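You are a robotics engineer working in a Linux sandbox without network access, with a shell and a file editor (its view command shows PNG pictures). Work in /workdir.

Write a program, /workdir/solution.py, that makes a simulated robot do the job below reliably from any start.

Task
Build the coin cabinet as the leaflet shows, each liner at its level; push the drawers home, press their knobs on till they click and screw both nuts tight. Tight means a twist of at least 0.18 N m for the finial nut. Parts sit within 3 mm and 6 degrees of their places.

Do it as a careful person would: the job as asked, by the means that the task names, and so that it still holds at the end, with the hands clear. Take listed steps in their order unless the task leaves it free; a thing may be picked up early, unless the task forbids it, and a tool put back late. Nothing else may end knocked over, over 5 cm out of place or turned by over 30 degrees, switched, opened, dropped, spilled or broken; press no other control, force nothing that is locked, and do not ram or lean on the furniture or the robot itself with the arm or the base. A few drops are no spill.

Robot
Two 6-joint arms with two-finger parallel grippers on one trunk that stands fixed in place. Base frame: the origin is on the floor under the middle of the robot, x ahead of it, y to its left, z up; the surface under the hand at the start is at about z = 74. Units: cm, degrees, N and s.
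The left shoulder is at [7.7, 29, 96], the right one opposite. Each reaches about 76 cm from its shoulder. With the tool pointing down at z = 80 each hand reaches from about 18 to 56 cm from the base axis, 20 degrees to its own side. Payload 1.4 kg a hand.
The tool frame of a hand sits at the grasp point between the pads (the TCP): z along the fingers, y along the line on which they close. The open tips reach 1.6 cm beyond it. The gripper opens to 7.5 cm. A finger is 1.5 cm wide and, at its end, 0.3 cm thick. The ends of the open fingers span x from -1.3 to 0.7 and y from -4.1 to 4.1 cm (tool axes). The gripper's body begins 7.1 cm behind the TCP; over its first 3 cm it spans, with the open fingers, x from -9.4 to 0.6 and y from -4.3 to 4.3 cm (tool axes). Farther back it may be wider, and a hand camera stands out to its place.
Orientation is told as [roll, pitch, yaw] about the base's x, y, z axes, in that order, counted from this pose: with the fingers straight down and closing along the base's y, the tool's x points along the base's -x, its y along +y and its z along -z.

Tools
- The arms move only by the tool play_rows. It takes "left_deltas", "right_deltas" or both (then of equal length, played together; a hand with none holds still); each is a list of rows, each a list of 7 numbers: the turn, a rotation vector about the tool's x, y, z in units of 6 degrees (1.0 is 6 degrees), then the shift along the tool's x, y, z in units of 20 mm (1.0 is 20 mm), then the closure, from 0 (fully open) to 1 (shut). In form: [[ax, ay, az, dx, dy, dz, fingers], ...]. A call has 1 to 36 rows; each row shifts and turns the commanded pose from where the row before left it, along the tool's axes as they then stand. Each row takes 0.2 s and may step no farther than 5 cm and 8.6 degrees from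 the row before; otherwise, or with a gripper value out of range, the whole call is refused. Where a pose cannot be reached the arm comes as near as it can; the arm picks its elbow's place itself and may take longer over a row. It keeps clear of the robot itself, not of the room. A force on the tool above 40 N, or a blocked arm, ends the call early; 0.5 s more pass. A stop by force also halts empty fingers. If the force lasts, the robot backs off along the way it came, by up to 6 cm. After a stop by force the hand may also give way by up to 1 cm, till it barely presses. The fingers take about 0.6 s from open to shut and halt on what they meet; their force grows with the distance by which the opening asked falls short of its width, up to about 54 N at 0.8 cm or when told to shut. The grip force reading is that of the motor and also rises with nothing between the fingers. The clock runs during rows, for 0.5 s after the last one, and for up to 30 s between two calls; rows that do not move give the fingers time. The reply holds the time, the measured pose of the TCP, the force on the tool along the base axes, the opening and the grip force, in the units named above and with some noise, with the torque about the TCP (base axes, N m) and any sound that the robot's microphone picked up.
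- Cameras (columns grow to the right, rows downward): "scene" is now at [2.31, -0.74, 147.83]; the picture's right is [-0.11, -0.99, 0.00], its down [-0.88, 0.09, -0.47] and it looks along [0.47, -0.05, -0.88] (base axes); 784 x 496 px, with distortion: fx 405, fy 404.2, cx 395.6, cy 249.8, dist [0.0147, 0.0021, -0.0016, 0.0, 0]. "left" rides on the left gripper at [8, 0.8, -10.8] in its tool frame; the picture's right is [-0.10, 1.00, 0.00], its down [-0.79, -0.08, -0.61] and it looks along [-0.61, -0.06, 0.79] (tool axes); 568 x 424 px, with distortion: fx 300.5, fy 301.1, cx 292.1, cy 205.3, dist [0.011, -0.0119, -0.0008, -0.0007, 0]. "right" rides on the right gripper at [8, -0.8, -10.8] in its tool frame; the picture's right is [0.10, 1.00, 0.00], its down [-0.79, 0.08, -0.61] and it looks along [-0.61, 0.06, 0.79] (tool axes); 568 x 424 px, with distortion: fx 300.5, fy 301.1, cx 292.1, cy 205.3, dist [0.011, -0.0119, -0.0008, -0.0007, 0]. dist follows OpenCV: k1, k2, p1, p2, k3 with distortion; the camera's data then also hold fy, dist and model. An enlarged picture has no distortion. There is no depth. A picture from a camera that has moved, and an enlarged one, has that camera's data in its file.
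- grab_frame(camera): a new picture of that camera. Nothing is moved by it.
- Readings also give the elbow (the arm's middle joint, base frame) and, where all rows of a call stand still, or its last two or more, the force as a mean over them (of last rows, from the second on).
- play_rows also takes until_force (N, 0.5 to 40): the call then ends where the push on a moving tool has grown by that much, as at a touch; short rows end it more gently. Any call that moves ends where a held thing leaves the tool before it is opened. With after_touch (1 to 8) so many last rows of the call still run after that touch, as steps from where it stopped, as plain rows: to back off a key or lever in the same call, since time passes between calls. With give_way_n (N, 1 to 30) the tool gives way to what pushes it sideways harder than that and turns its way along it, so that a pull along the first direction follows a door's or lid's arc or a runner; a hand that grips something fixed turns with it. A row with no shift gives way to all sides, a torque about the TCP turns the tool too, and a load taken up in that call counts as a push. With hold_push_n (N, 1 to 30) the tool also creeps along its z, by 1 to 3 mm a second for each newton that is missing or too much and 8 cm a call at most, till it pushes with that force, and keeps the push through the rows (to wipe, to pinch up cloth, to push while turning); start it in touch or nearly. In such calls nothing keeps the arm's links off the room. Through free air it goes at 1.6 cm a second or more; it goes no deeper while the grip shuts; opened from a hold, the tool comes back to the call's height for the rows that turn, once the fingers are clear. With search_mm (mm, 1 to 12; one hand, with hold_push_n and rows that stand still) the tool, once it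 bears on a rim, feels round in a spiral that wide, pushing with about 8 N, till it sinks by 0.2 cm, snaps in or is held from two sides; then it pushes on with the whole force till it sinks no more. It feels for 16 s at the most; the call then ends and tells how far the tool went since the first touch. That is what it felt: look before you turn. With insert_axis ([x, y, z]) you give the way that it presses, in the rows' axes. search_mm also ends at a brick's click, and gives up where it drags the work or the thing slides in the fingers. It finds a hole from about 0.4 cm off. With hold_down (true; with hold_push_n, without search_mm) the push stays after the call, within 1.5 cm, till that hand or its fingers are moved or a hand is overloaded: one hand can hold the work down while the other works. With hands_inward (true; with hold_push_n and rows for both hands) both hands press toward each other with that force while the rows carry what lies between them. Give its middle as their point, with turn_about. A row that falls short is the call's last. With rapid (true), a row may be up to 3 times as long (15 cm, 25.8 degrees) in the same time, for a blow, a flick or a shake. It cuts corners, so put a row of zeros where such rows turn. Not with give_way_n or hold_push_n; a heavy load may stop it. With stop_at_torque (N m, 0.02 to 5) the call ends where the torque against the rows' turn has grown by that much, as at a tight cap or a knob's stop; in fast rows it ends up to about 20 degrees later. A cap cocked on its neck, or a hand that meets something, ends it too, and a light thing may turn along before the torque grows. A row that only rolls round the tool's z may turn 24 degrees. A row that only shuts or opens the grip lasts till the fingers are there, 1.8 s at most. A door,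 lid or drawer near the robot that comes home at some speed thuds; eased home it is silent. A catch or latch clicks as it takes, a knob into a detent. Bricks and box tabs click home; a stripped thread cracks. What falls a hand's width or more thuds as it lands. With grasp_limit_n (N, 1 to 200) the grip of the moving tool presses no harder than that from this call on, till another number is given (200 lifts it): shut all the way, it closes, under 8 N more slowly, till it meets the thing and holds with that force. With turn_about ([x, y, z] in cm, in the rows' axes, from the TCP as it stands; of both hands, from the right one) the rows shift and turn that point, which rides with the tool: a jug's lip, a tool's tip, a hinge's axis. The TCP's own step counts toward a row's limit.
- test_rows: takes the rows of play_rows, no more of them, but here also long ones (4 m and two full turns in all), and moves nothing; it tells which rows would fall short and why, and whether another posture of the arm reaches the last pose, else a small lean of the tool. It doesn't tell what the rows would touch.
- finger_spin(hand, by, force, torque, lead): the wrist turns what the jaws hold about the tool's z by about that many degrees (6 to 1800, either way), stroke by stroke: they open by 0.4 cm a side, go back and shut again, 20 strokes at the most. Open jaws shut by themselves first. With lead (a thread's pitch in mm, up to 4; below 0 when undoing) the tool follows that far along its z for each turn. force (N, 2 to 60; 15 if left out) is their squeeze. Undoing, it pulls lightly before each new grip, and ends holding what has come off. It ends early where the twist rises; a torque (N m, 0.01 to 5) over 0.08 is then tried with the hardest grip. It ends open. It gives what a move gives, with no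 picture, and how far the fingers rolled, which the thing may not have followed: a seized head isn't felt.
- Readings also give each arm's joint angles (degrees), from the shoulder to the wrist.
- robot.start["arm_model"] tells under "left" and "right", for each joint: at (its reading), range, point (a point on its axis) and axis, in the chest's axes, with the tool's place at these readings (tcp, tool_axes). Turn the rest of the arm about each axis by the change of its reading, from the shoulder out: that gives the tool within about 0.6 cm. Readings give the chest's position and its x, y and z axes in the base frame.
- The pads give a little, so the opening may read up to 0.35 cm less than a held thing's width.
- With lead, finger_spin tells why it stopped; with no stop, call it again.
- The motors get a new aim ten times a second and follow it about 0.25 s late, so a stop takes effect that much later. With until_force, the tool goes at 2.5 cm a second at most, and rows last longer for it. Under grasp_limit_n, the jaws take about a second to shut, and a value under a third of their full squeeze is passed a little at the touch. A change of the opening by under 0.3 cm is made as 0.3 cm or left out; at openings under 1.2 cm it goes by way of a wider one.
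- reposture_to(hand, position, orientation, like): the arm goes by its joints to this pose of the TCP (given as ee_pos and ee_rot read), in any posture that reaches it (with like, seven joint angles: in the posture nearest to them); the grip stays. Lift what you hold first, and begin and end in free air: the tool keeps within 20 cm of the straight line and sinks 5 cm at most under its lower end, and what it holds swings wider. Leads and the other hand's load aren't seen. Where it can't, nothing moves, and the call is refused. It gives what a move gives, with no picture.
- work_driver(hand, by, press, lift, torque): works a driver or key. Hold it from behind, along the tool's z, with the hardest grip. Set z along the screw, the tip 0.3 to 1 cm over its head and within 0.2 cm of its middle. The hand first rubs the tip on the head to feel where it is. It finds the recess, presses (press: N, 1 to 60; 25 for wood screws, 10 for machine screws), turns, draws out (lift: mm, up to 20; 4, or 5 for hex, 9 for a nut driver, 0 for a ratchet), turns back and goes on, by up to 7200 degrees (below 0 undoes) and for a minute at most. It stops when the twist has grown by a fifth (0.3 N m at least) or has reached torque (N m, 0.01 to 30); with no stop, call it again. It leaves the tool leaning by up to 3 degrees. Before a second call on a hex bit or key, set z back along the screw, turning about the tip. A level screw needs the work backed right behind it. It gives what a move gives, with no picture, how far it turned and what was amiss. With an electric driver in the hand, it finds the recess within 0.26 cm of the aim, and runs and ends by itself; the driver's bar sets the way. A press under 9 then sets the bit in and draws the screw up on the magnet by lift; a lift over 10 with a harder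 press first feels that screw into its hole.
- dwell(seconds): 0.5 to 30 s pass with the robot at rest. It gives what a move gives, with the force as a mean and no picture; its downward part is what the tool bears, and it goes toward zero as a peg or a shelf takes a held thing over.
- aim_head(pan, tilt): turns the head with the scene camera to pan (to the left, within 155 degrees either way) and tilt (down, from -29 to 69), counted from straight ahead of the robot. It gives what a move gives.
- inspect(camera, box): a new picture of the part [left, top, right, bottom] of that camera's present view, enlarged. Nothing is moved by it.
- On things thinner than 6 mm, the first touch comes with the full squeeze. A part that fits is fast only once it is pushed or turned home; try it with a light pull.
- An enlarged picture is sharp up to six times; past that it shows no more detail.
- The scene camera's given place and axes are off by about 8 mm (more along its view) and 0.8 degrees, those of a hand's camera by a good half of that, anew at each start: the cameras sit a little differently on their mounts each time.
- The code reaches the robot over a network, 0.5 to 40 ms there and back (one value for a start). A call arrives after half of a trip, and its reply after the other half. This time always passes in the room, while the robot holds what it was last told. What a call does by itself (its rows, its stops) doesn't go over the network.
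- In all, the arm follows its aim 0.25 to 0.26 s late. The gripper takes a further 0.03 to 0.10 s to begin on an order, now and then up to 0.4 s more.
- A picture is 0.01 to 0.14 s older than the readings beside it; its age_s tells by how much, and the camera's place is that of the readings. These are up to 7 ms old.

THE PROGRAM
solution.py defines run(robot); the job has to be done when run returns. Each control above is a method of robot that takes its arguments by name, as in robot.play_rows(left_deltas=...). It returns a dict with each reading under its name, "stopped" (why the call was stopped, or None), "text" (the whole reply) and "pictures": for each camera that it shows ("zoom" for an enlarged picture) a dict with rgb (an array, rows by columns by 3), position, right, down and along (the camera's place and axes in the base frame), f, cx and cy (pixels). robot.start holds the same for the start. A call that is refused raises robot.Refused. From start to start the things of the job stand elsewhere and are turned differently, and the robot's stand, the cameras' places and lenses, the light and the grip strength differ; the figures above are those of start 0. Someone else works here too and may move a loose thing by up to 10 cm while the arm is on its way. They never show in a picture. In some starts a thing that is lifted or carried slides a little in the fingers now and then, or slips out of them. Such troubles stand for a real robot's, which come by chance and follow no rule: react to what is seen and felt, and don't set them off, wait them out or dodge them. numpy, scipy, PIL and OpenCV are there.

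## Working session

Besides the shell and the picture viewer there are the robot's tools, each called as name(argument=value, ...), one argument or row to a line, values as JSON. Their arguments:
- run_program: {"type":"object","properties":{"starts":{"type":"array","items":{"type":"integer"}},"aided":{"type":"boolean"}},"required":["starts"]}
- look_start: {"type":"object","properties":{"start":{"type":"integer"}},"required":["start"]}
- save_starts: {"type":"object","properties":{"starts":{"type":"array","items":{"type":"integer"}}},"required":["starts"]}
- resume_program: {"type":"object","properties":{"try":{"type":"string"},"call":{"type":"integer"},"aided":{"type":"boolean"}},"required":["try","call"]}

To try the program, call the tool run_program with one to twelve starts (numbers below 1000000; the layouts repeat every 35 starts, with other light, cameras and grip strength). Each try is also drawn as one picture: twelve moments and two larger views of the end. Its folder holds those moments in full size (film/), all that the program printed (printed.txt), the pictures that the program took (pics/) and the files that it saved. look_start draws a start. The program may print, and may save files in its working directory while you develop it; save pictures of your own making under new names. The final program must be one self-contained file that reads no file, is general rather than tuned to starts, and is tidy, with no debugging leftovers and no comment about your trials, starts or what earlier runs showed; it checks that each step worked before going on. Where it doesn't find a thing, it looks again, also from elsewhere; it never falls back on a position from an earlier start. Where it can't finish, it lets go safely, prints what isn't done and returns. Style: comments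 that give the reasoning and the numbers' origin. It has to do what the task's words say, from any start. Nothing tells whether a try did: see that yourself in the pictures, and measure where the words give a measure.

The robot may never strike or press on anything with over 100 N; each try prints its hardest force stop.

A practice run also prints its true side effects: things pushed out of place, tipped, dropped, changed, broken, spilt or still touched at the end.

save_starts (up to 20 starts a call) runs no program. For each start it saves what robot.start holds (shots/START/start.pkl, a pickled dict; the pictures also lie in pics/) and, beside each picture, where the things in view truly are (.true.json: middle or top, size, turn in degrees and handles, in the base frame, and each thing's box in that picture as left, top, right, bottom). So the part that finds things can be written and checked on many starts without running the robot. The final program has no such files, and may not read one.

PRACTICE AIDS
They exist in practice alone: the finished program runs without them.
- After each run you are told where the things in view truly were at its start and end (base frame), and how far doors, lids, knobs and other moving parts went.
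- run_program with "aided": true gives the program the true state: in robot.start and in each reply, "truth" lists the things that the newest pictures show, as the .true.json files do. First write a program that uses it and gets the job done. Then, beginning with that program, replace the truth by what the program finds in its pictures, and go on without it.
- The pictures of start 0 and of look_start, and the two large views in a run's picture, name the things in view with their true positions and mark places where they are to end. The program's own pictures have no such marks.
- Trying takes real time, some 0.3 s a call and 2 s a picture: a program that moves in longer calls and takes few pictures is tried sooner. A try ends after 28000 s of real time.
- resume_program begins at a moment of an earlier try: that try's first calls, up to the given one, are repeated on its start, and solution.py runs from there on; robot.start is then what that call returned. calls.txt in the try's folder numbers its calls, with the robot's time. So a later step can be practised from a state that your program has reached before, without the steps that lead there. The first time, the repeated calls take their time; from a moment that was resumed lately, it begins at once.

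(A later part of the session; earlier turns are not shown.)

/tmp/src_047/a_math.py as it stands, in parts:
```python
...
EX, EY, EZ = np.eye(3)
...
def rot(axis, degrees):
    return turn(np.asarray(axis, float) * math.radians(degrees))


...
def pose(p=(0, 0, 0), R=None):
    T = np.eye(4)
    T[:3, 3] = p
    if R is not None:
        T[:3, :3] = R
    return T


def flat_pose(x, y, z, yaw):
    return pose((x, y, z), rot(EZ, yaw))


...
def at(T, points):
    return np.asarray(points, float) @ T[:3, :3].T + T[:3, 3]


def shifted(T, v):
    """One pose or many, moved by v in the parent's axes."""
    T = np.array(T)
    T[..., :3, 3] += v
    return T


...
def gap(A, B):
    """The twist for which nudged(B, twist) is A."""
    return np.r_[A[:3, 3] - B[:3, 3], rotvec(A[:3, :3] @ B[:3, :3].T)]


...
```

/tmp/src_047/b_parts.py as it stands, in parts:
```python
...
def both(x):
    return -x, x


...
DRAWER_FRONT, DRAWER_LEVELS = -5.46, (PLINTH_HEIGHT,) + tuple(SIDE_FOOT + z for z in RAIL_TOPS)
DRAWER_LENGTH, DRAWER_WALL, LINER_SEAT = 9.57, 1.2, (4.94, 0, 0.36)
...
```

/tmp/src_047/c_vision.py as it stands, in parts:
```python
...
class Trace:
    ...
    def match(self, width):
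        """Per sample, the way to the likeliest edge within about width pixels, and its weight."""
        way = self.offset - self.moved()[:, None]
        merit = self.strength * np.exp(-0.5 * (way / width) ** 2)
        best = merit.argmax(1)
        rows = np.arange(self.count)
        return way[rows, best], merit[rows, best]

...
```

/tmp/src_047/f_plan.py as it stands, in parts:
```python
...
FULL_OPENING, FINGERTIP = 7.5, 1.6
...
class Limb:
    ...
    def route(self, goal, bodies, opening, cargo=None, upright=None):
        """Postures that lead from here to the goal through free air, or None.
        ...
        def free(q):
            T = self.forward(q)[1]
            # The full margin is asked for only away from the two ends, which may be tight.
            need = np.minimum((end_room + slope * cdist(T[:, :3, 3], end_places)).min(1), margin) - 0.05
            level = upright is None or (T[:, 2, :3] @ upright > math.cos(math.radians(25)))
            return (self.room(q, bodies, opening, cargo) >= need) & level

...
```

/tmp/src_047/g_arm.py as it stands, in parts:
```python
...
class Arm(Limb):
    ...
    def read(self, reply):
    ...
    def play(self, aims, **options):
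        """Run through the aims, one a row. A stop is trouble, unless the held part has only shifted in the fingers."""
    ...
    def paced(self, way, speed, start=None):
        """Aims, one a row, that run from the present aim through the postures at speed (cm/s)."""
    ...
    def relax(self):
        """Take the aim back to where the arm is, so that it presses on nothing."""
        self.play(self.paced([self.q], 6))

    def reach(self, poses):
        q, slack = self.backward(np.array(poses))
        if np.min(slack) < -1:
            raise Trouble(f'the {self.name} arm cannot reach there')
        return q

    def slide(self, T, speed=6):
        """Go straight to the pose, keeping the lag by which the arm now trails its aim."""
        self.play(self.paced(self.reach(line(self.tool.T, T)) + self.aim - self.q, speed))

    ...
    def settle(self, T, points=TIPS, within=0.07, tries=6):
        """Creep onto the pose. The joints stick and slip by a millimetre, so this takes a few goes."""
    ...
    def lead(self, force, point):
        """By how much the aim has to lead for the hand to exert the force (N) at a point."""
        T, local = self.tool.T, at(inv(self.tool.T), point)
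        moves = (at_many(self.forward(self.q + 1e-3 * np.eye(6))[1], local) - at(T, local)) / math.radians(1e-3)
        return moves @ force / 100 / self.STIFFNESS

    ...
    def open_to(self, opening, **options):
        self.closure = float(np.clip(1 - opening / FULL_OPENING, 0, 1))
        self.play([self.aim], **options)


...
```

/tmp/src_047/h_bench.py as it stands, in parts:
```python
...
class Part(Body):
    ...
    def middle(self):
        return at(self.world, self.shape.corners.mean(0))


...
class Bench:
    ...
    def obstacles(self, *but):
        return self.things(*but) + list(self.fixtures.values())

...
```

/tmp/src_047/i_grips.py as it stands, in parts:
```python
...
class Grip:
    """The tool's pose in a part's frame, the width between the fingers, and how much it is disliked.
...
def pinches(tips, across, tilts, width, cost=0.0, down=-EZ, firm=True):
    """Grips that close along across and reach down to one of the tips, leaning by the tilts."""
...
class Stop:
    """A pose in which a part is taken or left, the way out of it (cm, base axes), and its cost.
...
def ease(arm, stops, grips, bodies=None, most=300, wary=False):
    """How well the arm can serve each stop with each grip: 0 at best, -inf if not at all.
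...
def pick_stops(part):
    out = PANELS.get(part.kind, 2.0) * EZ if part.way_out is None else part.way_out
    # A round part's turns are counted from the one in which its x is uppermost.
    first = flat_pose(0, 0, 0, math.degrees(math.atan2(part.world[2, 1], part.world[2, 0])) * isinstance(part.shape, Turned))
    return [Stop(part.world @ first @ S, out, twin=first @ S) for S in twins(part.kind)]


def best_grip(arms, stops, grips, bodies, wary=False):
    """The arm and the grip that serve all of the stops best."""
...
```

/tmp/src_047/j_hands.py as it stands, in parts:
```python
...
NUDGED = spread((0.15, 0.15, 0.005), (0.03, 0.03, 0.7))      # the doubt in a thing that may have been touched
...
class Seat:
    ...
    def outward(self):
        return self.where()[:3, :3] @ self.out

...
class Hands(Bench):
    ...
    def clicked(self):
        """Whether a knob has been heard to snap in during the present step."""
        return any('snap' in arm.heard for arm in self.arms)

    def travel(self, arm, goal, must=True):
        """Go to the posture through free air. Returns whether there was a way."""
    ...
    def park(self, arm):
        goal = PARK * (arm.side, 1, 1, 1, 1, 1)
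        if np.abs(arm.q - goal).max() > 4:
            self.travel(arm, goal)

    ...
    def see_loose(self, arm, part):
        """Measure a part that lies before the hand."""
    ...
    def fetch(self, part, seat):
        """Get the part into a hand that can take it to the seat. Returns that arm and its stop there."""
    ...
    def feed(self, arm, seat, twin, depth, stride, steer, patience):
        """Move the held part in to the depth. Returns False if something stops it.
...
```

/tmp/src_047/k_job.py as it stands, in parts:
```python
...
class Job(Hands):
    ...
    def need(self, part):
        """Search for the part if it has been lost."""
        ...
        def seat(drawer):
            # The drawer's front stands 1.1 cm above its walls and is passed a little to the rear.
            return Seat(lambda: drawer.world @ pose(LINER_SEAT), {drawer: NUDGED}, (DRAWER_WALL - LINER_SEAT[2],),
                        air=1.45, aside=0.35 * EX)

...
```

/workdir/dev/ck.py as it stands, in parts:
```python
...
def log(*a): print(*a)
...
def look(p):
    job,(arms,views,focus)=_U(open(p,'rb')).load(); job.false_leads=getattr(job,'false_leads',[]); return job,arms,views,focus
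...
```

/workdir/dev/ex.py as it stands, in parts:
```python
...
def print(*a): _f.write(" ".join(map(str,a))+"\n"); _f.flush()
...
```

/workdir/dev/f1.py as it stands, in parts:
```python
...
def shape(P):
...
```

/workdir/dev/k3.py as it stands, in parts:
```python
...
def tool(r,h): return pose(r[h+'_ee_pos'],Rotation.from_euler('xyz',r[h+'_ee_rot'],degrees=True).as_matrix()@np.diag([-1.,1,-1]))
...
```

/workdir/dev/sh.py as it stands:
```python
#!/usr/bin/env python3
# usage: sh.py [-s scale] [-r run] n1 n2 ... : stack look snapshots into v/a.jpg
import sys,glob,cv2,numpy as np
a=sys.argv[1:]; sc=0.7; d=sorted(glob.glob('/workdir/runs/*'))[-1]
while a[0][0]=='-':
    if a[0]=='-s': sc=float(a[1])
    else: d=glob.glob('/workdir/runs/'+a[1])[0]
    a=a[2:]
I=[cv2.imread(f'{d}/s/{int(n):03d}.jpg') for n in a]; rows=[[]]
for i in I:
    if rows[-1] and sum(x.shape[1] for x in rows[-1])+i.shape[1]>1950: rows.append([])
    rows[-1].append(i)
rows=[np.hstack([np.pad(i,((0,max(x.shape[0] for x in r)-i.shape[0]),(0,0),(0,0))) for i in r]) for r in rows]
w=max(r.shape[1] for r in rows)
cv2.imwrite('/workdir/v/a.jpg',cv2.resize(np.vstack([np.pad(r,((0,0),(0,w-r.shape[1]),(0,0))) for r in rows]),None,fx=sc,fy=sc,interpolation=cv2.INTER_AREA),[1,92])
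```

```bash
cd /workdir; A=1 W=200 dev/l 047_start37 925 1015 | grep -v "^[0-9]*       [pd]" | cut -c1-190
```

```text
925  closed 1.65
926 PUT knob 2 left [38.43 15.67 76.94] 0
927 travel left 4 legs to [34.32 15.98 77.79] [-42. 21. 156. -38. 33. -13.] lag [ 0.53 0.2 0.19 -1.21 -0.29 0.58]
928  watch right from [ -7.15 -27.23 5.75] sine 0.89 [(0.34), (0.66), (0.34)]
929 travel right 1 legs to [35.73 0.41 82.43] [ 28. 33. 120. -10. 51. -1.] lag [-0.03 -0.05 0.16 0.07 0.48 -0.19]
930  look #85 c853 True [0.8, 0.8, 0.81] left [-0.13 -0.09 -0.11 -0.22 0.35 -0.33] right [ 0.02 0.01 -0.02 0.07 0.23 -0.11] 
933       knob 2 [-0.11 0.03 -0.13 -0.35 -3.38 -0.34] 0.61/11 0.83/48 0.71/10 1.00/57 0.00/0 | 93 93 55 87 85 92 80 88
934   line up: miss 0.85 [-0.78 -0.17 0.02 -0.78 -2.65 2.06]
935  look #86 c860 True [0.78, 0.68, 0.79] left [-0.07 0. -0.06 -0. 0.22 -0.1 ] right [-0.03 -0.03 -0.02 -0.02 0.13 0.02] 
938       knob 2 [ 0.01 -0.01 -0.04 -0.18 -0.49 -0.17] 0.58/11 0.98/58 0.79/11 0.75/43 0.00/0 | 87 92 60 81 86 88 80 85
939   line up: miss 0.15 [-0.12 0.04 -0.06 0.19 -0.59 0.54]
940    step 0.29 -> 1.11 astray 0.03 [-0.01 -0.03 0. 0.06 0.2 -0.03] lag [ 0.7 0.1 -0.2 -0.5 -0.6 0.8] F [-0.6 -0.3 -2.1]
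941    step 0.27 -> 0.80 astray 0.05 [ 0.04 0.03 0. -0.07 0.06 -0.09] lag [ 0.6 0.2 -0.2 -0.5 -0.5 0.5] F [-0.9 -1.6 -0.4]
942    step 0.23 -> 0.72 astray 0.09 [-0.03 0.08 -0. 0. 0.14 -0.19] lag [ 0.7 0.2 -0.4 -0.4 -0.6 0.6] F [-4.9 0.7 4.3]
943    step 0.23 -> 0.68 astray 0.15 [-0.08 0.12 -0. -0.19 0.41 -0.26] lag [ 0.7 0.4 -0.7 -0.6 -0.5 0.4] F [-8.1 0.9 6.8]
944    step 0.23 -> 0.66 astray 0.31 [-0.24 0.17 -0. -0.21 0.87 -0.44] lag [ 0.7 0.2 -0.7 -1.1 -0.4 0.3] F [-10.3 2.5 8.5]
945    wiggle 0.60: 0.78 [-0.09 -0.22 0. 0.25 -0.3 -0.33] lag [ 0.6 0. -0.4 -0.9 -0.7 0.5] F [-1.6 0.6 3.5]
946    wiggle 0.60: 0.83 [-0.22 -0.28 -0. 0.16 0.13 0.8 ] lag [ 0.8 0. -0.1 -1.7 -0.7 0.6] F [-1.4 -1.3 -1.5]
947    wiggle 0.60: 0.74 [-0.12 -0.01 0. 0.46 -0.38 -1.86] lag [ 0.4 0.3 -0.4 -1.1 -0.6 0.5] F [-2.1 1.3 1.4]
948    step 0.23 -> 0.69 astray 0.14 [ 0.06 0.11 0. 0.39 -0.18 -0.41] lag [ 0.5 0.1 -0.5 -0.9 -0.9 0.3] F [-1.2 0.5 -1.9]
949    step 0.23 -> 0.53 astray 0.01 [ 0. 0. 0. 0.24 -0.02 -0.09] lag [ 0.6 0.1 -0.6 -1. -0.8 0.5] F [-4. 1.9 1. ]
950    step 0.23 -> 0.39 astray 0.10 [-0.09 -0.03 0. 0.32 0.25 -0.23] lag [ 0.8 -0. -0.4 -1.5 -1.1 0.8] F [-2.3 2.2 2. ]
951    step 0.23 -> 0.28 astray 0.08 [-0.06 0.03 0. 0.39 0.33 -0.32] lag [ 0.9 0.1 -0.5 -1.9 -1.3 0.9] F [-7.1 1.7 -0.1]
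952    step 0.23 -> 0.24 astray 0.12 [-0.11 0.03 -0. 0.39 0.42 -0.35] lag [ 1.1 0.2 -0.8 -1.8 -1.4 1.1] F [-13.2 4.5 7.8]
953    step 0.23 -> 0.09 astray 0.18 [-0.16 0.03 -0. 0.4 0.61 -0.39] lag [ 1.1 0.2 -0.8 -2. -1.4 1.2] F [-19. 5.6 13.3]
954    step 0.23 -> -0.19 astray 0.18 [-0.16 0.03 0. 0.43 0.8 -0.37] lag [ 1. 0.3 -0.5 -2.5 -1.3 1.2] F [-17.7 3.9 13.3]
955    step 0.23 -> -0.25 astray 0.20 [-0.18 0.03 -0. 0.43 0.89 -0.4 ] lag [ 1.2 0.4 -0.8 -2.5 -1.4 1.3] F [-16.1 5.2 11. ]
956    step 0.23 -> -0.46 astray 0.24 [-0.21 0.04 -0. 0.4 1.01 -0.28] lag [ 1.1 0.4 -0.8 -2.6 -1.2 1.3] F [-20.5 4.8 12.4]
957    step 0.23 -> -0.69 astray 0.24 [-0.22 0.03 -0. 0.43 1.11 -0.24] lag [ 1.1 0.4 -0.7 -2.8 -1.1 1.4] F [-16.1 3.6 11. ]
958  look #87 c886 True [0.67, 0.61, 0.58] left [-0.11 -0.12 -0.03 -0.17 0.08 -0.54] right [ 0.04 0.01 -0.01 -0.04 -0.22 0.09] 
961       knob 2 [-0.43 -0.05 0.33 -0.03 0.41 -0.03] 0.94/17 0.88/50 0.83/5 0.75/18 0.00/0 | 50 88 60 74 79 78 85 74 59
962   pin: depth -0.12 astray 0.12 drawer out -0.26
963   press 2 [ 0.01 0.05 -0.16] [-17.6 3.5 12. ] 
964   press 4 [ 0.02 -0.03 -0.3 ] [-16.5 5.1 10.1] 
965   press 6 [ 0.04 -0.05 -0.33] [-14.8 4.7 10.4] 
966   press 8 [ 0.13 0.01 -0.49] [-7.6 -1.2 -0.1] 
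967   press 10 [ 0.1 -0.05 -0.63] [-12.7 2. 9.2] 
968   press 12 [ 0.23 0. -1.13] [-5.4 -0.9 -0.9] 
969  look #88 c900 True [0.54, 0.53, 0.59] left [-0.01 0.1 -0.08 -0.04 0.14 0.5 ] right [-0.07 0. 0. 0.07 0.14 0.05] 
972       knob 2 [ 0.31 0.04 -0.53 0.12 -8.67 0.16] 1.00/19 1.00/59 0.86/12 0.57/28 0.00/0 | 81 87 43 86 79 55 85 76
973   drawn out True 3.792509715208208
974  look #89 c905 True [0.7, 0.67, 0.71] left [-0.01 -0.01 0.01 -0. 0.04 -0.03] right [ 0. 0.01 0. 0.02 0.01 -0. ] 
977       knob 2 [-0.01 0.01 -0.02 -0.12 -1.32 -0.17] 1.00/19 1.00/60 0.92/11 0.49/27 0.00/0 | 76 100 40 83 80 55 84 76
978   line up: miss 3.41 [-3.05 -0.95 0.43 -1.76 -9.72 4.69]
979  look #90 c914 False [0.38, 0.48, 0.47] left [ 0.03 -0.07 0.09 -0.12 -0.22 -0.08] right [-0.02 -0.03 0.02 -0.02 0.05 -0.03] 
982       knob 2 [-0.09 -0.02 0.01 0.14 -1.68 0.21] 0.85/17 0.95/62 1.00/8 0.84/32 0.00/0 | 100 37 88 76 41 49 84 66
983  look #91 c914 True [0.69, 0.5, 0.62] left [ 0.1 -0.28 0.15 -0.41 -0.28 -0.66] right [ 0.05 0.02 0.02 0.02 -0.16 -0.02] 
986       knob 2 [-0.04 -0.01 -0.06 0.15 -1.8 0.21] 0.94/17 1.00/61 0.77/10 0.76/44 0.00/0 | 59 72 0 82 73 77 88 70
987   line up: miss 0.74 [ 0.66 0.23 0.09 -1.11 -1.94 -2.92]
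988  look #92 c923 True [0.67, 0.73, 0.72] left [ 0.04 0.05 0.11 0.18 -0.19 0.29] right [ 0.01 0.01 0.03 -0.01 0.03 0.01] 
991       knob 2 [-0.05 -0.01 0.06 -0.04 -0.41 -0.07] 1.00/18 0.98/58 0.79/11 0.85/52 0.00/0 | 58 72 72 71 76 89 88 65
992   line up: miss 0.32 [ 0.16 -0.13 0.23 0.13 -0.71 1.07]
993    step 0.07 -> 1.08 astray 0.14 [ 0.1 -0.09 0. -0.07 -0.08 0.19] lag [ 0.8 1.1 -0.3 4.9 -1.4 2.2] F [-17.5 7.7 22.2]
994    step 0.20 -> 1.19 astray 0.12 [-0.1 -0.01 0. -0.3 0.63 0.18] lag [ 0.7 1.3 -0.6 4.4 -0.9 1.9] F [-21.9 9.1 24.6]
995       REPLY play_rows stopped in row 2 (left hand): the force on the tool passed its limit at 40 N (the readings are from after the stop); the commanded pose is now the measured one {'st
996  look #93 c936 True [0.69, 0.63, 0.81] left [-0.11 0.05 -0.16 0.07 0.36 0.06] right [-0.03 0.01 -0.01 -0.02 0.04 0.02] 
999       knob 2 [ 0.01 0. -0.01 0.1 0.47 0.15] 0.95/18 0.98/57 0.80/8 0.86/32 0.00/0 | 53 61 75 87 90 83 90 71
1000   drawn out True 0.5008297967972624
1001  look #94 c944 False [0.56, 0.63, 0.58] left [-0.01 0.02 -0.09 0.02 0.07 0.09] right [-0.01 0.01 0.03 -0.05 0.03 -0.1 ] 
1004       knob 2 [-0.38 0.27 0.21 -0.16 -1.13 0.37] 0.47/18 0.32/41 0.56/14 0.41/55 0.00/0 | 79 71 57 91 88 89 74 87
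1005  look #95 c944 False [0.57, 0.6, 0.56] left [-0.01 0.03 -0.07 0.05 0.12 0.08] right [-0.02 0.02 0.04 -0.05 0.04 -0.12] 
1008       knob 2 [-0.32 0.31 0.24 -0.58 -4.26 2.04] 0.47/18 0.28/38 0.63/17 0.38/51 0.00/0 | 74 71 0 92 87 90 75 87
1009  placed knob 2 False off 1.14 [-0.44 0.28 0.95 -7.89 1.74 1.85]
1010 TROUBLE knob 1 the knob 2 is not seen in its place 
1011 travel left 1 legs to [ 25.3 33.31 112.92] [ 10. -30. 95. 80. 0. 0.] lag [ 2.88 -1.43 0.81 -0.05 -2.79 1.89]
1012 travel right 1 legs to [ 25.09 -33.19 113.28] [-10. -30. 95. 80. 0. 0.] lag [-0.56 0.08 0.18 0.04 0.34 -0.62]
1013    spot top [44.98 -6.99 75.67] 0 0.95 703 False
1014    spot plinth [47.86 13.87 73.98] -11 0.9 3044 False
1015    spot board [ 49.42 -23.66 74.73] 1 0.98 296 False
```

```bash
cd /workdir; python3 dev/sh.py -r 047_start37 86 87 92; A=1 W=200 dev/l 047_start37 905 925 | grep -v "^[0-9]*       [pd]" | cut -c1-190
```

```text
905    spot knob 2 [ 34.66 -26.19 75.79] 124 0.67 84 False
906    spot knob 2 [ 34.67 -26.21 75.77] 121 0.75 95 False
907    spot knob 2 [ 34.68 -26.22 75.77] 111 0.74 94 False
908    spot knob 2 [ 34.69 -26.26 75.76] 104 0.77 94 False
909    spot knob 2 [ 34.91 -26.33 75.71] 106 0.59 60 False
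910    spot knob 2 [ 34.64 -25.24 75.65] 159 0.56 90 False
911    spot knob 2 [ 35.09 -25.38 76.44] 179 0.39 68 False
912    spot knob 2 [ 35.03 -25.17 76.41] -165 0.43 72 False
913    spot knob 2 [ 34.62 -24.57 76.45] -119 0.39 71 False
914    spot knob 2 [ 34.28 -24.87 76.41] -79 0.52 92 False
915    spot knob 2 [ 33.84 -24.98 76.43] -49 0.47 83 False
916    spot knob 2 [ 33.41 -25.07 76.44] -16 0.47 92 False
917    spot knob 2 [ 33.45 -25.25 76.42] -8 0.45 85 False
918    spot knob 2 [ 33.52 -25.55 76.4 ] 25 0.32 57 False
919    spot knob 2 [ 33.59 -25.74 76.46] 46 0.4 70 False
920    spot knob 2 [ 34.29 -26.12 76.47] 94 0.37 68 False
921    spot knob 2 [ 34.7 -25.94 76.5 ] 124 0.41 77 False
922    spot knob 2 [ 34.95 -25.73 76.46] 149 0.47 84 False
923    spot knob 2 [ 34.51 -25.8 76.61] -180 0.37 56 False
924  at grip, miss [ 0.01 -0.03 -0.06 -0.06 0.1 -0.06] opening 3.60
925  closed 1.65
```

View /workdir/v/a.jpg

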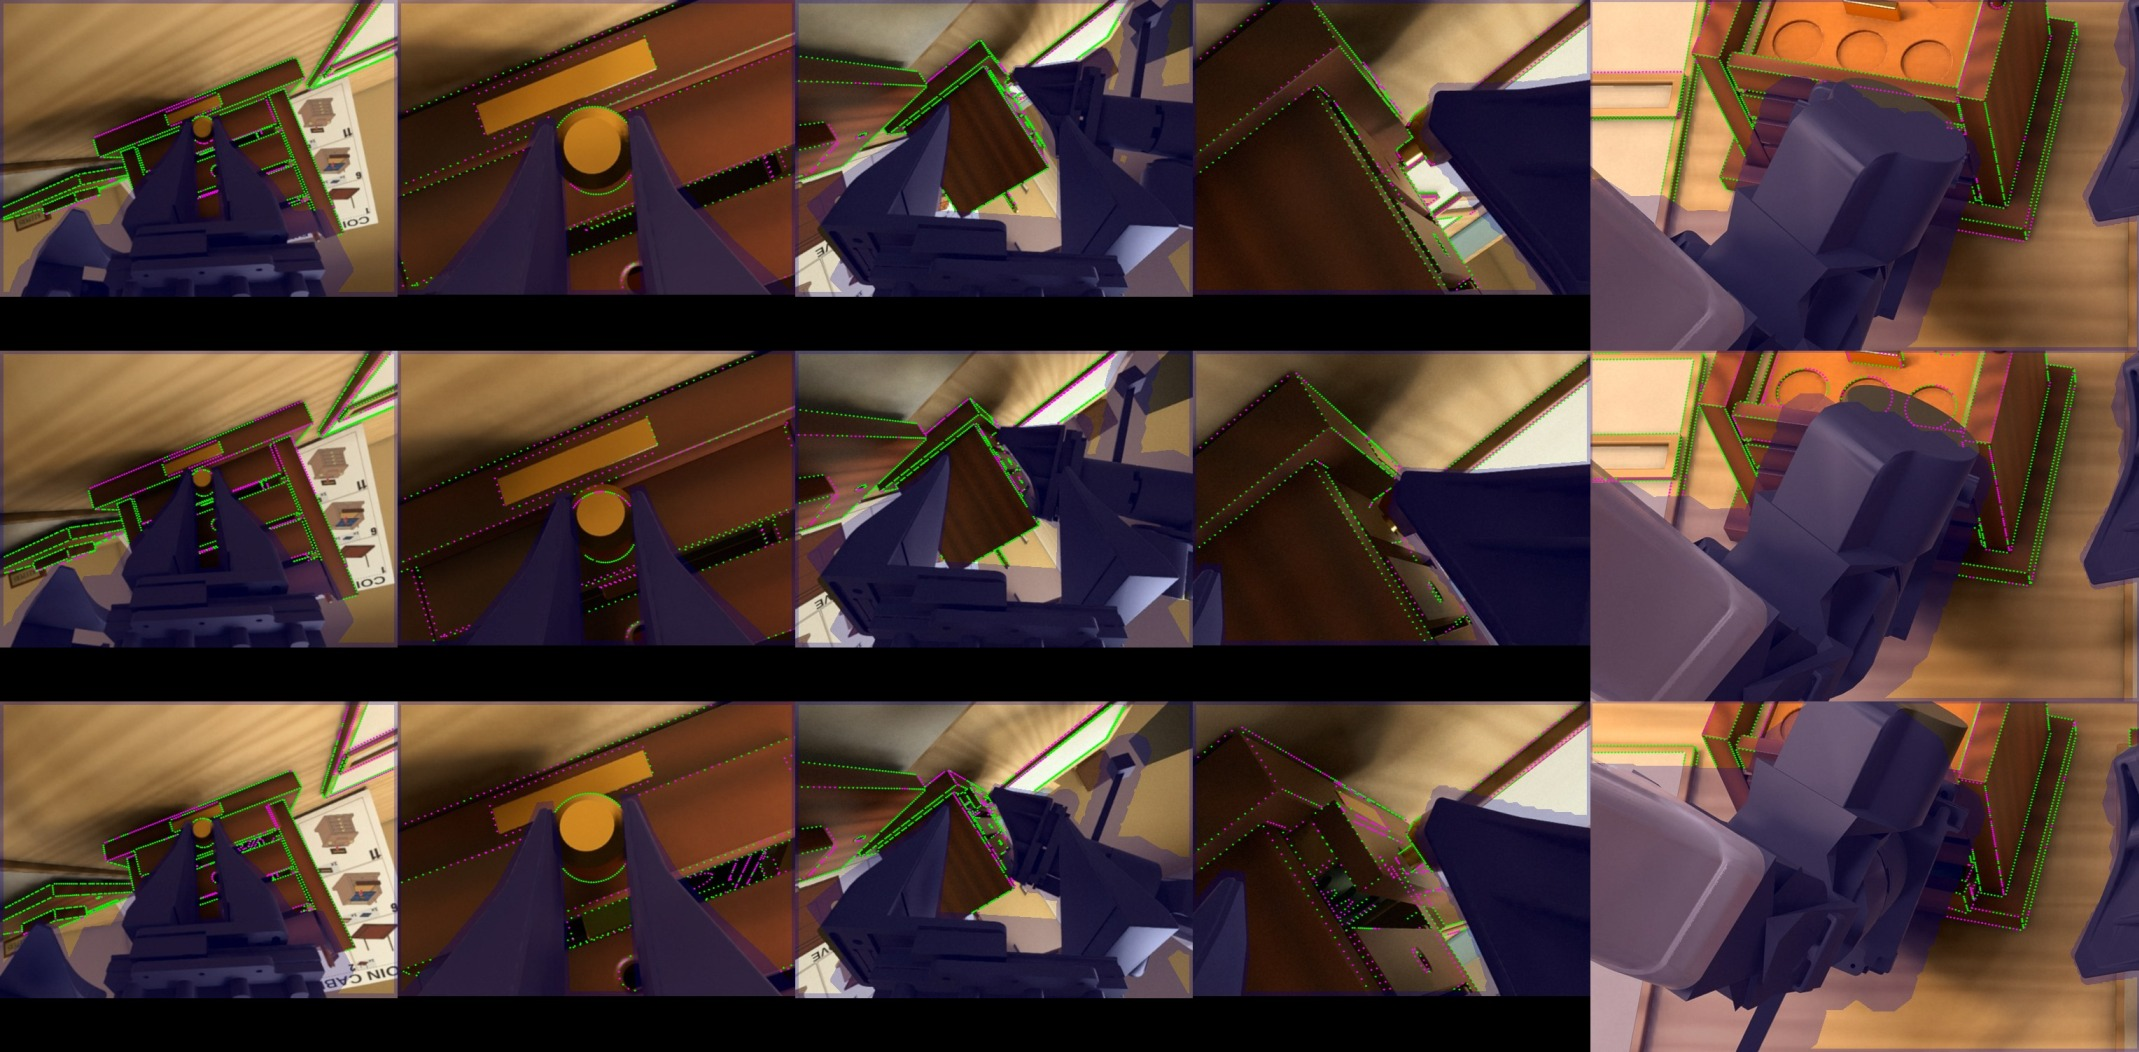

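```bash
cd /workdir; grep -n "TAKE knob\|choose" runs/047_start37/dbg.txt | cut -c1-200; grep -h "TAKE knob" runs/04[3457]_*/dbg.txt | awk '{ if ($0 ~ /to \(array\(\[ *[0-9.]+, +[-0-9.]+, +(76\.[89]|77\.0|79\.|80\.|82\.|85\.)/) print $4, $8,$9,$10,$11,$12,$13,$14,$15}' | sed 's/ *x .*//' | sort | uniq -c | sort -rn | head -20
```

```text
880:choose {0: np.float64(-6.932208509284306), 1: np.float64(-1.5362071703628666), 2: np.float64(-6.191792634818686), 3: np.float64(-6.022118159131214)}
881:TAKE knob 2 left score -1.5 tcp [0.96 0.   2.26] z [-0.64  0.   -0.77] x [-0.77  0.    0.64] to (array([38.43, 15.67, 76.94]), -103)
1021:choose {}
1046:TAKE knob 2 left score -1.1 tcp [0.96 0.   2.26] z [-0.64  0.   -0.77] x [-0.77  0.    0.64] to (array([40.72, 15.16, 76.92]), -103)
1111:choose {1: np.float64(-1.1102818750225412), 2: np.float64(-0.8789375202955536)}
1112:TAKE knob 3 right score -0.9 tcp [0.89 0.   2.4 ] z [-0.57  0.   -0.82] x [-0.82  0.    0.57] to (array([42.05, 14.84, 79.91]), -101)
1178:choose {2: np.float64(-1.263316140448406), 3: np.float64(-5.322858018139559)}
1179:TAKE knob 1 right score -1.3 tcp [1.07 0.   1.98] z [-0.77  0.   -0.64] x [-0.64  0.    0.77] to (array([37.84, 15.65, 82.68]), -104)
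1229:choose {3: np.float64(-1.6468957742387713)}
1230:TAKE knob 4 right score -1.6 tcp [0.96 0.   2.26] z [-0.64  0.   -0.77] x [-0.77  0.    0.64] to (array([38.2 , 15.45, 85.52]), -102)
1323:choose {0: np.float64(-0.5995114237740465)}
1401:choose {1: np.float64(-0.6449862820852958)}
     13 right [0.96 0. 2.26] z [-0.64 0. -0.77] x
     10 right [0.89 0. 2.4 ] z [-0.57 0. -0.82]
      6 left [1.02 0. 2.12] z [-0.71 0. -0.71] x
      4 right [1.07 0. 1.98] z [-0.77 0. -0.64] x
      4 right [1.02 0. 2.12] z [-0.71 0. -0.71] x
      4 left [0.96 0. 2.26] z [-0.64 0. -0.77] x
      2 right [1.08 0. 1.63] z [-0.91 0. -0.42] x
      1 right [1.1 0. 1.83] z [-0.82 0. -0.57] x
      1 right [1.02 0. 1.32] z [-0.97 0. -0.26] x
      1 right [0.98 0. 1.25] z [-1. 0. 0.] x
```

```bash
cd /workdir; cat > dev/kn3.py <<'E'
import sys,re,glob
for d in sorted(glob.glob(f'/workdir/runs/{sys.argv[1]}_*')):
    out=[]
    for blk in open(d+'/dbg.txt').read().split('=== CHECKPOINT '):
        if not blk.startswith('knob'): continue
        s=''; pr=None
        for l in blk.split('\n'):
            m=re.match(r'  press (\d+) \[([^\]]*)\]',l)
            if m: pr=(int(m[1]),max(abs(float(x)) for x in m[2].split())); continue
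            if pr and 'REPLY' not in l: s+=f' P{pr[0]}/{pr[1]:.1f}'; pr=None
            if l.startswith('PUT knob'): s+=' '+l.split()[3][0].upper()
            if 'snap' in l and 'REPLY' in l: s+='*'
            if l.startswith('   wiggle') and not s.endswith('w'): s+='w'
            if l.startswith('  pin:'): s+=' d'+l.split()[2]
            if l.startswith('  drawn out'): s+=' OUT'
            if l.startswith('TROUBLE'): s+=' T'
            if l.startswith('  hold down'): s+=' H'
        out.append(s[:90])
    print(d[-8:],' |'.join(out))
E
python3 dev/kn3.py 047
```

```text
_start35  R d0.03* P4/0.1 | R d0.07 P14/1.1 OUT P18/1.3 P12/1.0 P14/1.8 T P20/1.1 P14/0.9 P8/1.8 T P16/0.9 P12/1.2 P1
_start36  R d0.21 P10/1.1 OUT* P8/0.2 | R d0.00* P2/0.1 | R d0.06* P2/0.1 | T R R*
_start37  Lw d-0.12 P12/1.1 OUT OUT T L d0.01* P8/0.3 | R d0.05* P2/0.1 | R d0.03* P8/0.7 | R*
_start38  R d-0.06* P6/0.2 | R R d-0.07* P2/0.1 | R L d0.03* P2/0.1 | R L d0.09* P2/0.1
_start39  R T R d0.02* P4/0.2 | R* | R d-0.01* P2/0.1 | R d0.23* P4/0.2
_start40  R Rw d0.05* P8/0.4 | T R L d0.06* P2/0.1 | T R d0.10* P2/0.1 | R Lw d0.13* P2/0.1
_start41  R* | R d0.51w d0.00* P2/0.1 | R d0.00* P6/0.3 | R R d0.07* P6/0.2
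_start58  R d0.13* P6/0.3 | R* | R d0.09* P4/0.2 | R d0.60w d0.11* P6/0.3
_start61  R d0.56w d0.06* P8/0.3 | R T R d-0.11* P6/0.2 | R L d0.51w d0.06* P4/0.1 | R L d0.55w d0.10* P8/0.2
_start64  R d0.03* P4/0.2 | R d0.67 OUTw* | R d0.08* P2/0.1 | R R d0.04* P2/0.1
_start67  R d0.08* P2/0.1 | R* | T R L d0.10* P2/0.1 | R R T R d0.22* P8/0.4
_start68  R d0.08* P2/0.1 | R d0.55w d0.06* P4/0.2 | R T L d0.09* P4/0.2 | R L d0.13* P8/0.2
```

```bash
cd /workdir; dev/pa <<'E'
@@ i_
<<<<
def spinners():
====
def rakes():
    """Ways to lay the shut fingers flat on a thing, with their tips beyond it, in a frame at its top whose x looks away.

    With its camera at the side the hand can lie flatter, and so reach farther, than for any grip.
    """
    turns = [(rot(EY, 180 - tilt) @ rot(EZ, roll), tilt / 10) for tilt in range(54, 70, 3) for roll in both(90)]
    return [Grip(pose(1.3 * EX - FINGERTIP * R[:, 2], R), 0, cost) for R, cost in turns]


def spinners():
>>>>
@@ j_
<<<<
        # A part that goes all the way is fed on until it bears on its seat.
        self.feed(arm, seat, twin, stop.short or -0.6, 0.17, 0, 0.25)
====
        # A part that goes all the way is fed on until it bears on its seat; sideways that would shove the host along.
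        self.feed(arm, seat, twin, stop.short or (-0.6 if seat.outward()[2] > 0.5 else -0.15), 0.17, 0, 0.25)
>>>>
@@ k_
<<<<
    def fit_part(self, part, seat, host, finish=None):
====
    def rake(self, part):
        """Draw a nut or a knob nearer by 7 cm, under the shut fingers. It may tumble, and has to be found anew."""
        def hold(drawn):
            return flat_pose(*part.middle[:2], part.middle[2] + part.shape.profile[:, 1].max(), heading) @ pose(-drawn * EX)

        arm = min(self.arms, key=lambda a: np.linalg.norm(a.base - part.middle))
        heading = math.degrees(math.atan2(*(part.middle - arm.base)[1::-1]))
        grip = best_grip([arm], [Stop(hold(drawn), 2 * EZ) for drawn in (0, 7)], rakes(), self.obstacles(part))[1]
        self.park(arm.other)
        arm.open_to(0, grasp_limit_n=20)
        self.travel(arm, arm.reach(shifted(hold(0) @ grip.T, 2 * EZ)))
        self.see_loose(arm, part)
        arm.settle(hold(0) @ grip.T, within=0.2, tries=3)
        way = arm.reach([hold(drawn) @ grip.T for drawn in range(8)])
        arm.play(arm.paced(way + arm.aim - arm.q + arm.lead(-4 * EZ, part.middle), 2))
        log('raked', gap(arm.tool.T, hold(7) @ grip.T), arm.force)  #DBG
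        part.found = False
        arm.relax()
        arm.slide(shifted(arm.tool.T, 3 * EZ))

    def fit_part(self, part, seat, host, finish=None):
>>>>
<<<<
        self.need(part)
        arm, stop = self.fetch(part, seat)
====
        self.need(part)
        if isinstance(part.shape, Turned) and part.parent is None and not any(
                np.isfinite(ease(arm, pick_stops(part), self.grips[part.kind]).max()) for arm in self.arms):
            self.rake(part)
            self.need(part)
        arm, stop = self.fetch(part, seat)
>>>>
<<<<
                self.feed(arm, seat, stop.twin, -0.6, 0.17, 0.3, 0.2)
====
                self.feed(arm, seat, stop.twin, -0.15, 0.17, 0.3, 0.2)
>>>>
<<<<
    def press(self, arm, knob, seat):
…
        for i in range(10):
====
    def press(self, arm, knob, seat):
        """Press the knob on. If the cabinet slides away before it clicks, the other hand holds that down for a second go."""
        self.bear_on(arm, knob, seat)
        if not self.clicked():
            with self.held_down(arm.other):
                self.bear_on(arm, knob, seat)

    @contextlib.contextmanager
    def held_down(self, arm):
        """Within this block the arm's fingertips lean on the top liner with 20 N, which is more than the cabinet weighs."""
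        gap_left, before = 0.3, arm.q
        tips = [(x, y, DRAWER_LEVELS[-1] + LINER_SEAT[2] + 0.55 + gap_left) for x, y in ((2, 0), (1.5, -2), (1.5, 2), (-2.5, 0))]
        grips = [grip for tip in tips for angle in range(0, 180, 30)
                 for grip in pinches([tip], rot(EZ, angle) @ EY, range(-45, 46, 15), 0, abs(tip[1]) / 4)]
        grip = best_grip([arm], [Stop(self.plinth.T, 3 * EZ)], grips, self.obstacles(), wary=True)[1]
        arm.open_to(0, grasp_limit_n=20)
        self.travel(arm, arm.reach(shifted(self.plinth.T @ grip.T, 3 * EZ)))
        self.look([arm], {self.plinth: 9 * NUDGED}, at(self.plinth.T, self.plinth.shape.corners))
        arm.settle(self.plinth.T @ grip.T, within=0.2, tries=3)
        try:
            arm.slide(shifted(arm.tool.T, -gap_left * EZ), 2)
            arm.play(arm.paced([arm.aim + arm.lead(-20 * EZ, at(arm.tool.T, FINGERTIP * EZ))], 2))
            log('  hold down', gap(arm.tool.T, self.plinth.T @ grip.T), arm.force)  #DBG
            yield
        finally:
            log('  held down', gap(arm.tool.T, self.plinth.T @ grip.T), arm.force)  #DBG
            arm.relax()
            arm.slide(shifted(arm.tool.T, 3 * EZ))
        self.travel(arm, before)

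    def bear_on(self, arm, knob, seat):
        """Bear on the knob, 2 N harder at each step, until it snaps in or the cabinet slides, as it does at about 12 N if left free."""
        point, start, inward, gone = knob.middle, arm.tool.T, -seat.outward(), 0
        for i in range(13):
>>>>
E
grep -n "def bear_on" -A20 src/k_job.py | head -30
cat > dev/t20.py <<'E'
# is there a brace for each press that was made?
exec(open('/workdir/dev/ck.py').read())
import re,time
for d in sorted(glob.glob('runs/047_*')):
    L=open(d+'/dbg.txt').read(); res=[]
    ns=[int(re.findall(r'look #(\d+)',L[:m.start()])[-1]) for m in re.finditer(r'\n  press 2 ',L)][:6]
    for n in ns:
        J,arms,views,focus=look(f'{d}/s/{n:03d}.pkl'); a=arms[0].other
        tips = [(x, y, DRAWER_LEVELS[-1] + LINER_SEAT[2] + 0.55 + .3) for x, y in ((2, 0), (1.5, -2), (1.5, 2), (-2.5, 0))]
        grips = [grip for tip in tips for angle in range(0, 180, 30) for grip in pinches([tip], rot(EZ, angle) @ EY, range(-45, 46, 15), 0, abs(tip[1]) / 4)]
        s=ease(a,[Stop(J.plinth.T,3*EZ)],grips,J.obstacles(),600,True)[0]-[g.cost for g in grips]
        g=grips[s.argmax()]; ok=np.isfinite(s.max()) and a.route(a.reach(shifted(J.plinth.T@g.T,3*EZ)),J.obstacles(),0) is not None
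        res.append(f'{arms[0].name[0]}{"g" if arms[0].held else "p"} {s.max():.1f}/{np.isfinite(s).sum()} {ok}')
    print(d[-8:],res)
E
python3 dev/t20.py
```

```text
286:    def bear_on(self, arm, knob, seat):
287-        """Bear on the knob, 2 N harder at each step, until it snaps in or the cabinet slides, as it does at about 12 N if left free."""
288-        point, start, inward, gone = knob.middle, arm.tool.T, -seat.outward(), 0
289-        for i in range(13):
290-            if self.clicked() or gone > 0.9:
291-                break
292-            # The joints' friction would lead the push aside, so the hand is steered back onto the pin's axis.
293-            aim = arm.aim + arm.lead(2 * inward, point) + 0.7 * (arm.reach(shifted(start, gone * inward)) - arm.q)
294-            # A pin that has caught on the rim comes free when it is rubbed round.
295-            rub = [arm.lead(2 * rot(inward, angle) @ EZ, point) for angle in range(0, 360, 60)] * (i > 2)
296-            arm.play(arm.paced(aim + np.array([*rub, np.zeros(6)]), 3))
297-            gone = (arm.tool.T - start)[:3, 3] @ inward
298-            log('  press', 2 * i + 2, (arm.tool.T - start)[:3, 3] @ seat.where()[:3, :3], arm.force, arm.heard)  #DBG
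299-        arm.relax()
300-        # The pin's last stretch and the give of the wrist make up 0.6 cm at most.
301-        self.plinth.T = shifted(self.plinth.T, max(0, gone - 0.6) * inward * (1, 1, 0))
302-
303-    def fit_top(self):
304-        if self.top.found and self.top.parent is None and self.top.way_out is None:
305-            self.turn_cabinet(2)
306-        self.fit_part(self.top, Seat(self.in_cabinet(pose((0, 0, TOP_FOOT))), {self.plinth: NUDGED}, (ROD_TIP - TOP_FOOT,)),
_start35 ['rg -0.4/41 True', 'rg -0.4/13 True', 'lp -0.4/37 True', 'lp -0.4/60 True', 'lp -0.4/53 True', 'rp -0.4/23 True']
_start36 ['rg -0.6/33 True', 'lp -0.6/69 True', 'rg -0.6/18 True', 'rg -0.6/13 True']
_start37 ['lg -0.5/5 True', 'lg -0.6/4 True', 'rg -0.5/76 True', 'rg -0.7/7 True']
_start38 ['rg -0.5/35 True', 'rg -0.5/19 True', 'lg -0.5/19 True', 'lg -0.8/22 True']
_start39 ['rg -0.4/79 True', 'rg -0.4/77 True', 'rg -0.6/52 True']
_start40 ['rg -0.7/37 True', 'lg -0.7/40 True', 'rg -0.7/5 True', 'lg -0.7/17 True']
_start41 ['rg -0.5/46 True', 'rg -0.5/16 True', 'rg -0.4/43 True']
_start58 ['rg -0.5/82 True', 'rg -0.6/7 True', 'rg -0.7/32 True']
_start61 ['rg -0.5/13 True', 'rg -3.1/1 True', 'lg -0.5/18 True', 'lg -0.7/13 True']
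_start64 ['rg -0.5/82 True', 'rg -0.5/57 True', 'rg -0.6/39 True']
_start67 ['rg -0.4/47 True', 'lg -0.5/11 True', 'rg -0.4/50 True']
_start68 ['rg -0.5/18 True', 'rg -0.5/6 True', 'lg -0.4/37 True', 'lg -0.4/16 True']
```

```bash
cd /workdir; sed -i 's/lean on the top liner with 20 N, which is more than the cabinet weighs\./lean on the top liner with 20 N, so that the cabinet does not slide./' src/k_job.py; grep -h "REPLY" runs/04*/dbg.txt | grep heard | sed 's/^ *//' | cut -c1-90 | sort | uniq -c; cat dev/prelude.py | sed -n 1,200p | grep -n -i "reply\|heard" ; RESUME=runs/047_start35/ck_knob_2.pkl STOP='knob 4' dev/mk.sh
```

```text
    154 REPLY play_rows None {'heard': 'snap'}
      1 REPLY play_rows None {'heard': 'thud'}
      1 REPLY play_rows stopped in row 10 (left hand): the held thing left the tool; the commanded
      1 REPLY play_rows stopped in row 15 (right hand): the held thing left the tool; the commande
31:                if out['stopped'] or extra: log('      REPLY', name, out['stopped'], extra)
70:        a.heard = ''; a.taboos = []; a.shyness = getattr(a, 'shyness', 0.0)
```

resume_program(
  try="047_start35",
  call=1018,
)

```text
start 35: the program ran to its end; ended at 1556 s after 142 calls; force stops 0; side effects: none; picture: runs/048_start35/film.png
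truly, at the start (base frame, cm): cabinet plinth middle [51.1, -2.7, 82.0], turned -92.0 degrees; cabinet side middle [52.9, 35.8, 80.8], turned 179.0 degrees; cabinet side middle [52.6, 17.8, 80.8], turned 179.0 degrees; cabinet back middle [58.2, 26.8, 80.5], turned -91.0 degrees; coin drawer middle [31.9, 34.6, 75.9], turned -91.0 degrees; dime liner middle [42.1, -19.7, 75.7], turned -90.0 degrees; coin drawer middle [31.7, 19.6, 75.9], turned -91.0 degrees; cent liner middle [28.6, -13.6, 75.7], turned -116.0 degrees; coin drawer middle [44.3, 34.5, 75.9], turned -91.0 degrees; nickel liner middle [42.1, -32.7, 75.7], turned -90.0 degrees; coin drawer middle [44.1, 19.5, 75.9], turned -91.0 degrees; quarter liner middle [31.3, -32.7, 75.7], turned -90.0 degrees; cabinet top middle [54.3, -22.3, 76.8], turned -90.0 degrees; name board middle [58.7, -39.0, 76.8], turned -90.0 degrees; drawer knob middle [30.6, -45.1, 75.7], turned -134.0 degrees; drawer knob middle [34.7, -42.7, 76.1], turned -90.0 degrees
truly, at the end (base frame, cm): cabinet plinth middle [43.8, -1.2, 82.0], turned -97.0 degrees; cabinet side middle [44.7, 5.0, 81.4], turned -97.0 degrees; cabinet side middle [43.0, -7.4, 81.4], turned 83.0 degrees; cabinet back middle [48.6, -1.8, 81.5], turned -98.0 degrees; coin drawer middle [43.2, -1.1, 79.9], turned -97.0 degrees; dime liner middle [43.3, -1.1, 77.1], turned -97.0 degrees; coin drawer middle [43.1, -1.1, 76.9], turned -97.0 degrees; cent liner middle [43.4, -1.2, 80.1], turned 83.0 degrees; coin drawer middle [43.1, -1.1, 85.5], turned -97.0 degrees; nickel liner middle [43.2, -1.1, 82.9], turned 83.0 degrees; coin drawer middle [43.2, -1.1, 82.7], turned -97.0 degrees; quarter liner middle [43.3, -1.2, 85.7], turned 83.0 degrees; cabinet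 top middle [54.3, -22.3, 76.8], turned -90.0 degrees; name board middle [58.7, -39.0, 76.8], turned -90.0 degrees; drawer knob middle [30.5, -45.0, 75.7], turned 136.0 degrees; drawer knob middle [37.8, -0.4, 77.0], turned -97.0 degrees
```

```bash
cd /workdir; python3 dev/kn3.py 048; A=1 W=170 dev/l 048_start35 1 200 | grep -v "^[0-9]*       [pdk]\|spot" | cut -c1-150 | sed -n 8,60p
```

```text
_start35  R d0.08* P2/0.1 | R L d0.12* P2/0.1 |
9  at grip, miss [ 0.09 0.01 -0.03 0.01 -0.09 -0.08] opening 3.60
10  closed 1.64
11 PUT knob 4 right [38.62 -0.75 79.92] 0
12 travel right 3 legs to [34.38 -0.4 80.78] [ 59. 29. 117. 8. -42. 53.] lag [-0.05 0.36 -0.59 0.17 -0.46 -0.12]
13  watch left from [-6.57 23.05 4.51] sine 0.95 [(0.28), (0.6), (0.44)]
14 travel left 1 legs to [37.5 9.49 84.26] [-12. 28. 118. 15. -58. 20.] lag [-0.11 -0.27 0.41 -0.31 -0.21 0.07]
15  look #2 c1039 True [0.89, 0.7, 0.88] right [-0.08 0.17 -0.22 -0.06 -0.14 0.36] left [ 0.09 -0.03 -0.18 0.03 -0.15 0.08] 
19   line up: miss 1.22 [-1.14 0.17 -0.33 -0.26 -0.57 0.72]
20  look #3 c1046 True [0.88, 0.85, 0.86] right [-0.04 0.03 0.01 -0.05 0.33 0.15] left [-0.04 -0.03 0. -0.01 0.04 -0.02] 
24   line up: miss 0.09 [-0.02 0.06 -0.04 -0.25 0.82 0.22]
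25    step 0.31 -> 1.06 astray 0.02 [-0.01 -0. 0. 0.16 0.5 0.19] lag [-0.1 0.2 -0.4 -0. -0.1 0.2] F [-0.2 1.1 1. ]
26    step 0.11 -> 0.97 astray 0.10 [-0.01 0.09 0. 0.15 0.32 -0.09] lag [-0.1 0.2 -0.3 -0. -0.4 0.2] F [0.5 0.6 1.4]
27    step 0.02 -> 0.96 astray 0.04 [ 0. 0.04 0. -0.14 0.21 -0.1 ] lag [-0.1 0.2 -0.1 -0.4 -0.4 -0.1] F [-0.9 0.5 0.9]
28    step 0.21 -> 0.78 astray 0.11 [-0.09 -0.07 -0. -0.27 -0. 0.09] lag [-0.2 0. -0.3 -0.3 -0.1 -0.3] F [-1.2 -2.7 1.5]
29    step 0.21 -> 0.62 astray 0.17 [-0.13 -0.1 0. -0.26 0. 0.15] lag [-0.3 -0. -0.3 -0.4 -0. -0.4] F [-2.3 -2.2 0.8]
30    step 0.21 -> 0.39 astray 0.02 [ 0.01 0.01 0. -0.36 -0.2 0.14] lag [-0.4 -0.1 0. -0.8 0.3 -0.7] F [-0.7 -2.4 -0.1]
31    step 0.13 -> 0.25 astray 0.07 [ 0.02 -0.06 0. -0.15 -0.09 0.22] lag [-0.3 -0. -0.1 -0.7 0.2 -0.5] F [ 0.6 1.8 -0.8]
32    step 0.21 -> 0.05 astray 0.10 [ 0.02 -0.09 0. -0.02 0.03 0.09] lag [-0.2 0.1 -0.3 -0.5 -0. -0.3] F [-1.2 0.6 -1.3]
33    step 0.21 -> 0.01 astray 0.10 [-0.04 -0.09 0. 0.19 0.23 0.17] lag [-0.4 0.2 -0.5 -0.5 -0.2 -0.3] F [-2.4 0.7 3.9]
34    step 0.21 -> -0.02 astray 0.13 [-0.05 -0.11 0. 0.36 0.42 0.39] lag [-0.6 0.3 -0.5 -0.9 -0.3 -0.3] F [-6.6 -2.8 3.1]
35    step 0.21 -> -0.12 astray 0.18 [-0.08 -0.15 0. 0.64 0.81 0.69] lag [-0.6 0.4 -0.4 -1.4 -0.6 -0.1] F [-9.7 -2.9 5.8]
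36  look #4 c1062 True [0.9, 0.91, 0.89] right [-0.09 0.12 0.02 0.04 0.27 0.19] left [-0.01 -0.04 -0.01 -0.03 0.03 0. ] 
40   pin: depth 0.08 astray 0.15 drawer out -0.05
41       REPLY play_rows None {'heard': 'snap'}
42   press 2 [ 0.05 0.04 -0.09] [-6. 2.6 6.4] snap
43  look #5 c1072 True [0.88, 0.79, 0.91] right [ 0.1 -0.15 -0.13 -0.04 0.08 -0.4 ] left [-0.08 0. -0.01 -0.03 0.07 -0.04] 
47  placed knob 4 True off 0.02 [ 0.01 0.01 0. -0.4 -0.49 0.01]
48 push home 0.0019962183741739636
49 === CHECKPOINT knob 3 call 1072 real 745 t 1430.5
50 cabinet 1.003944855743019 4.687929802628611
51 choose {2: (-6.110865640847994), 3: (-7.010538746906369)}
52 TAKE knob 1 right score -6.1 tcp [1.6 0. 0.82] z [-0.87 0. 0.5 ] x [-0.5 0. -0.87] to (array([27.56, -2. , 74.9 ]), -90)
53 travel left 1 legs to [ 24.37 32.88 112.57] [ 10. -30. 95. 80. 0. 0.] lag [ 0.18 0.1 -0.18 0.29 0.28 -0.26]
54 travel right 2 legs to [ 56.26 -50.91 79.24] [-27. 59. 60. 43. 26. -57.] lag [ 0.07 0.59 -0.75 0.25 0.4 -0.1 ]
55  look #6 c1078 True [0.91] right [-0.09 -0.04 -0.02 -0.19 0.28 -0.11] 
57  at grip, miss [ 0. 0. 0.02 0.23 -0.09 0.16] opening 3.60
58  closed 1.64
59 PUT knob 1 right [27.56 -2. 74.9 ] 0
60 travel right 3 legs to [27.64 -1.14 78.27] [ 49. 24. 128. 4. 21. -39.] lag [ 0.15 0.14 -0.11 0.04 0.01 0.44]
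61  look #7 c1089 True [0.9, 0.47, 0.89] right [ 0.13 -0.03 -0.12 -0.15 -0.38 -0.08] 
63   line up: miss 0.79 [ 0.26 0.06 0.72 0.6 -0.6 0.73]
64    step 0.25 -> 1.07 astray 0.11 [ 0. -0.1 0.02 0.19 -0.31 0.28] lag [ 0.1 -0. 0.5 -1.1 -0. 0.8] F [ 0. -1.1 1.8]
65    step 0.25 -> 0.93 astray 0.12 [ 0. 0.09 0.06 -0.16 0.22 -0.12] lag [ 0.2 0.2 0.4 -0.8 -0. 0.6] F [0.3 0. 1. ]
66    step 0.25 -> 0.63 astray 0.03 [ 0. 0.01 -0.03 -0.06 0.22 -0.11] lag [ 0.2 0.2 0.1 -0.4 -0.1 0.7] F [-0.1 0.4 0.9]
67    step 0.25 -> 0.41 astray 0.09 [ 0. -0.07 -0.06 -0.06 0.22 -0.1 ] lag [ 0.2 0.5 -0.4 0. -0.1 0.6] F [0.5 0. 1.2]
68    step 0.21 -> 0.10 astray 0.08 [ 0. 0.06 -0.03 -0.41 -0.27 -0.04] lag [ 0.2 0.1 -0.1 -0.1 0.3 0.3] F [-2.3 -1.8 1.1]
69    step 0.17 -> 0.01 astray 0.05 [ 0. -0.03 -0.02 -0.36 -0.37 0.04] lag [ 0. 0.3 -0. -0.5 0.3 0.2] F [-1.4 -2.2 1.1]
70    step 0.17 -> -0.18 astray 0.08 [ 0. -0.02 -0.07 -0.3 -0.38 0.14] lag [ 0.1 0.3 -0. -0.5 0.2 0.3] F [-1.3 -2.4 1.7]
71    step 0.17 -> -0.23 astray 0.05 [ 0. -0.04 -0.01 -0.3 -0.37 0.14] lag [ 0. 0.5 0.1 -0.8 0.3 0.2] F [-2.5 -3.8 8.7]
72    step 0.17 -> -0.31 astray 0.03 [ 0. -0.02 0.01 -0.25 -0.28 0.23] lag [ 0.1 0.6 0.2 -1. 0.1 0.3] F [-2.7 -6.1 14.6]
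73  look #8 c1105 True [0.89, 0.5, 0.88] right [-0.12 0.07 -0.01 0.16 0.32 0.11] 
75  placed knob 1 True off 0.44 [-0.2 0.38 0.09 0.03 0.19 0.15]
76 TAKE knob 1 left score -1.0 tcp [1.02 0. 2.12] z [-0.71 0. -0.71] x [-0.71 0. 0.71] to (array([38.51, -0.98, 82.73]), 4)
```

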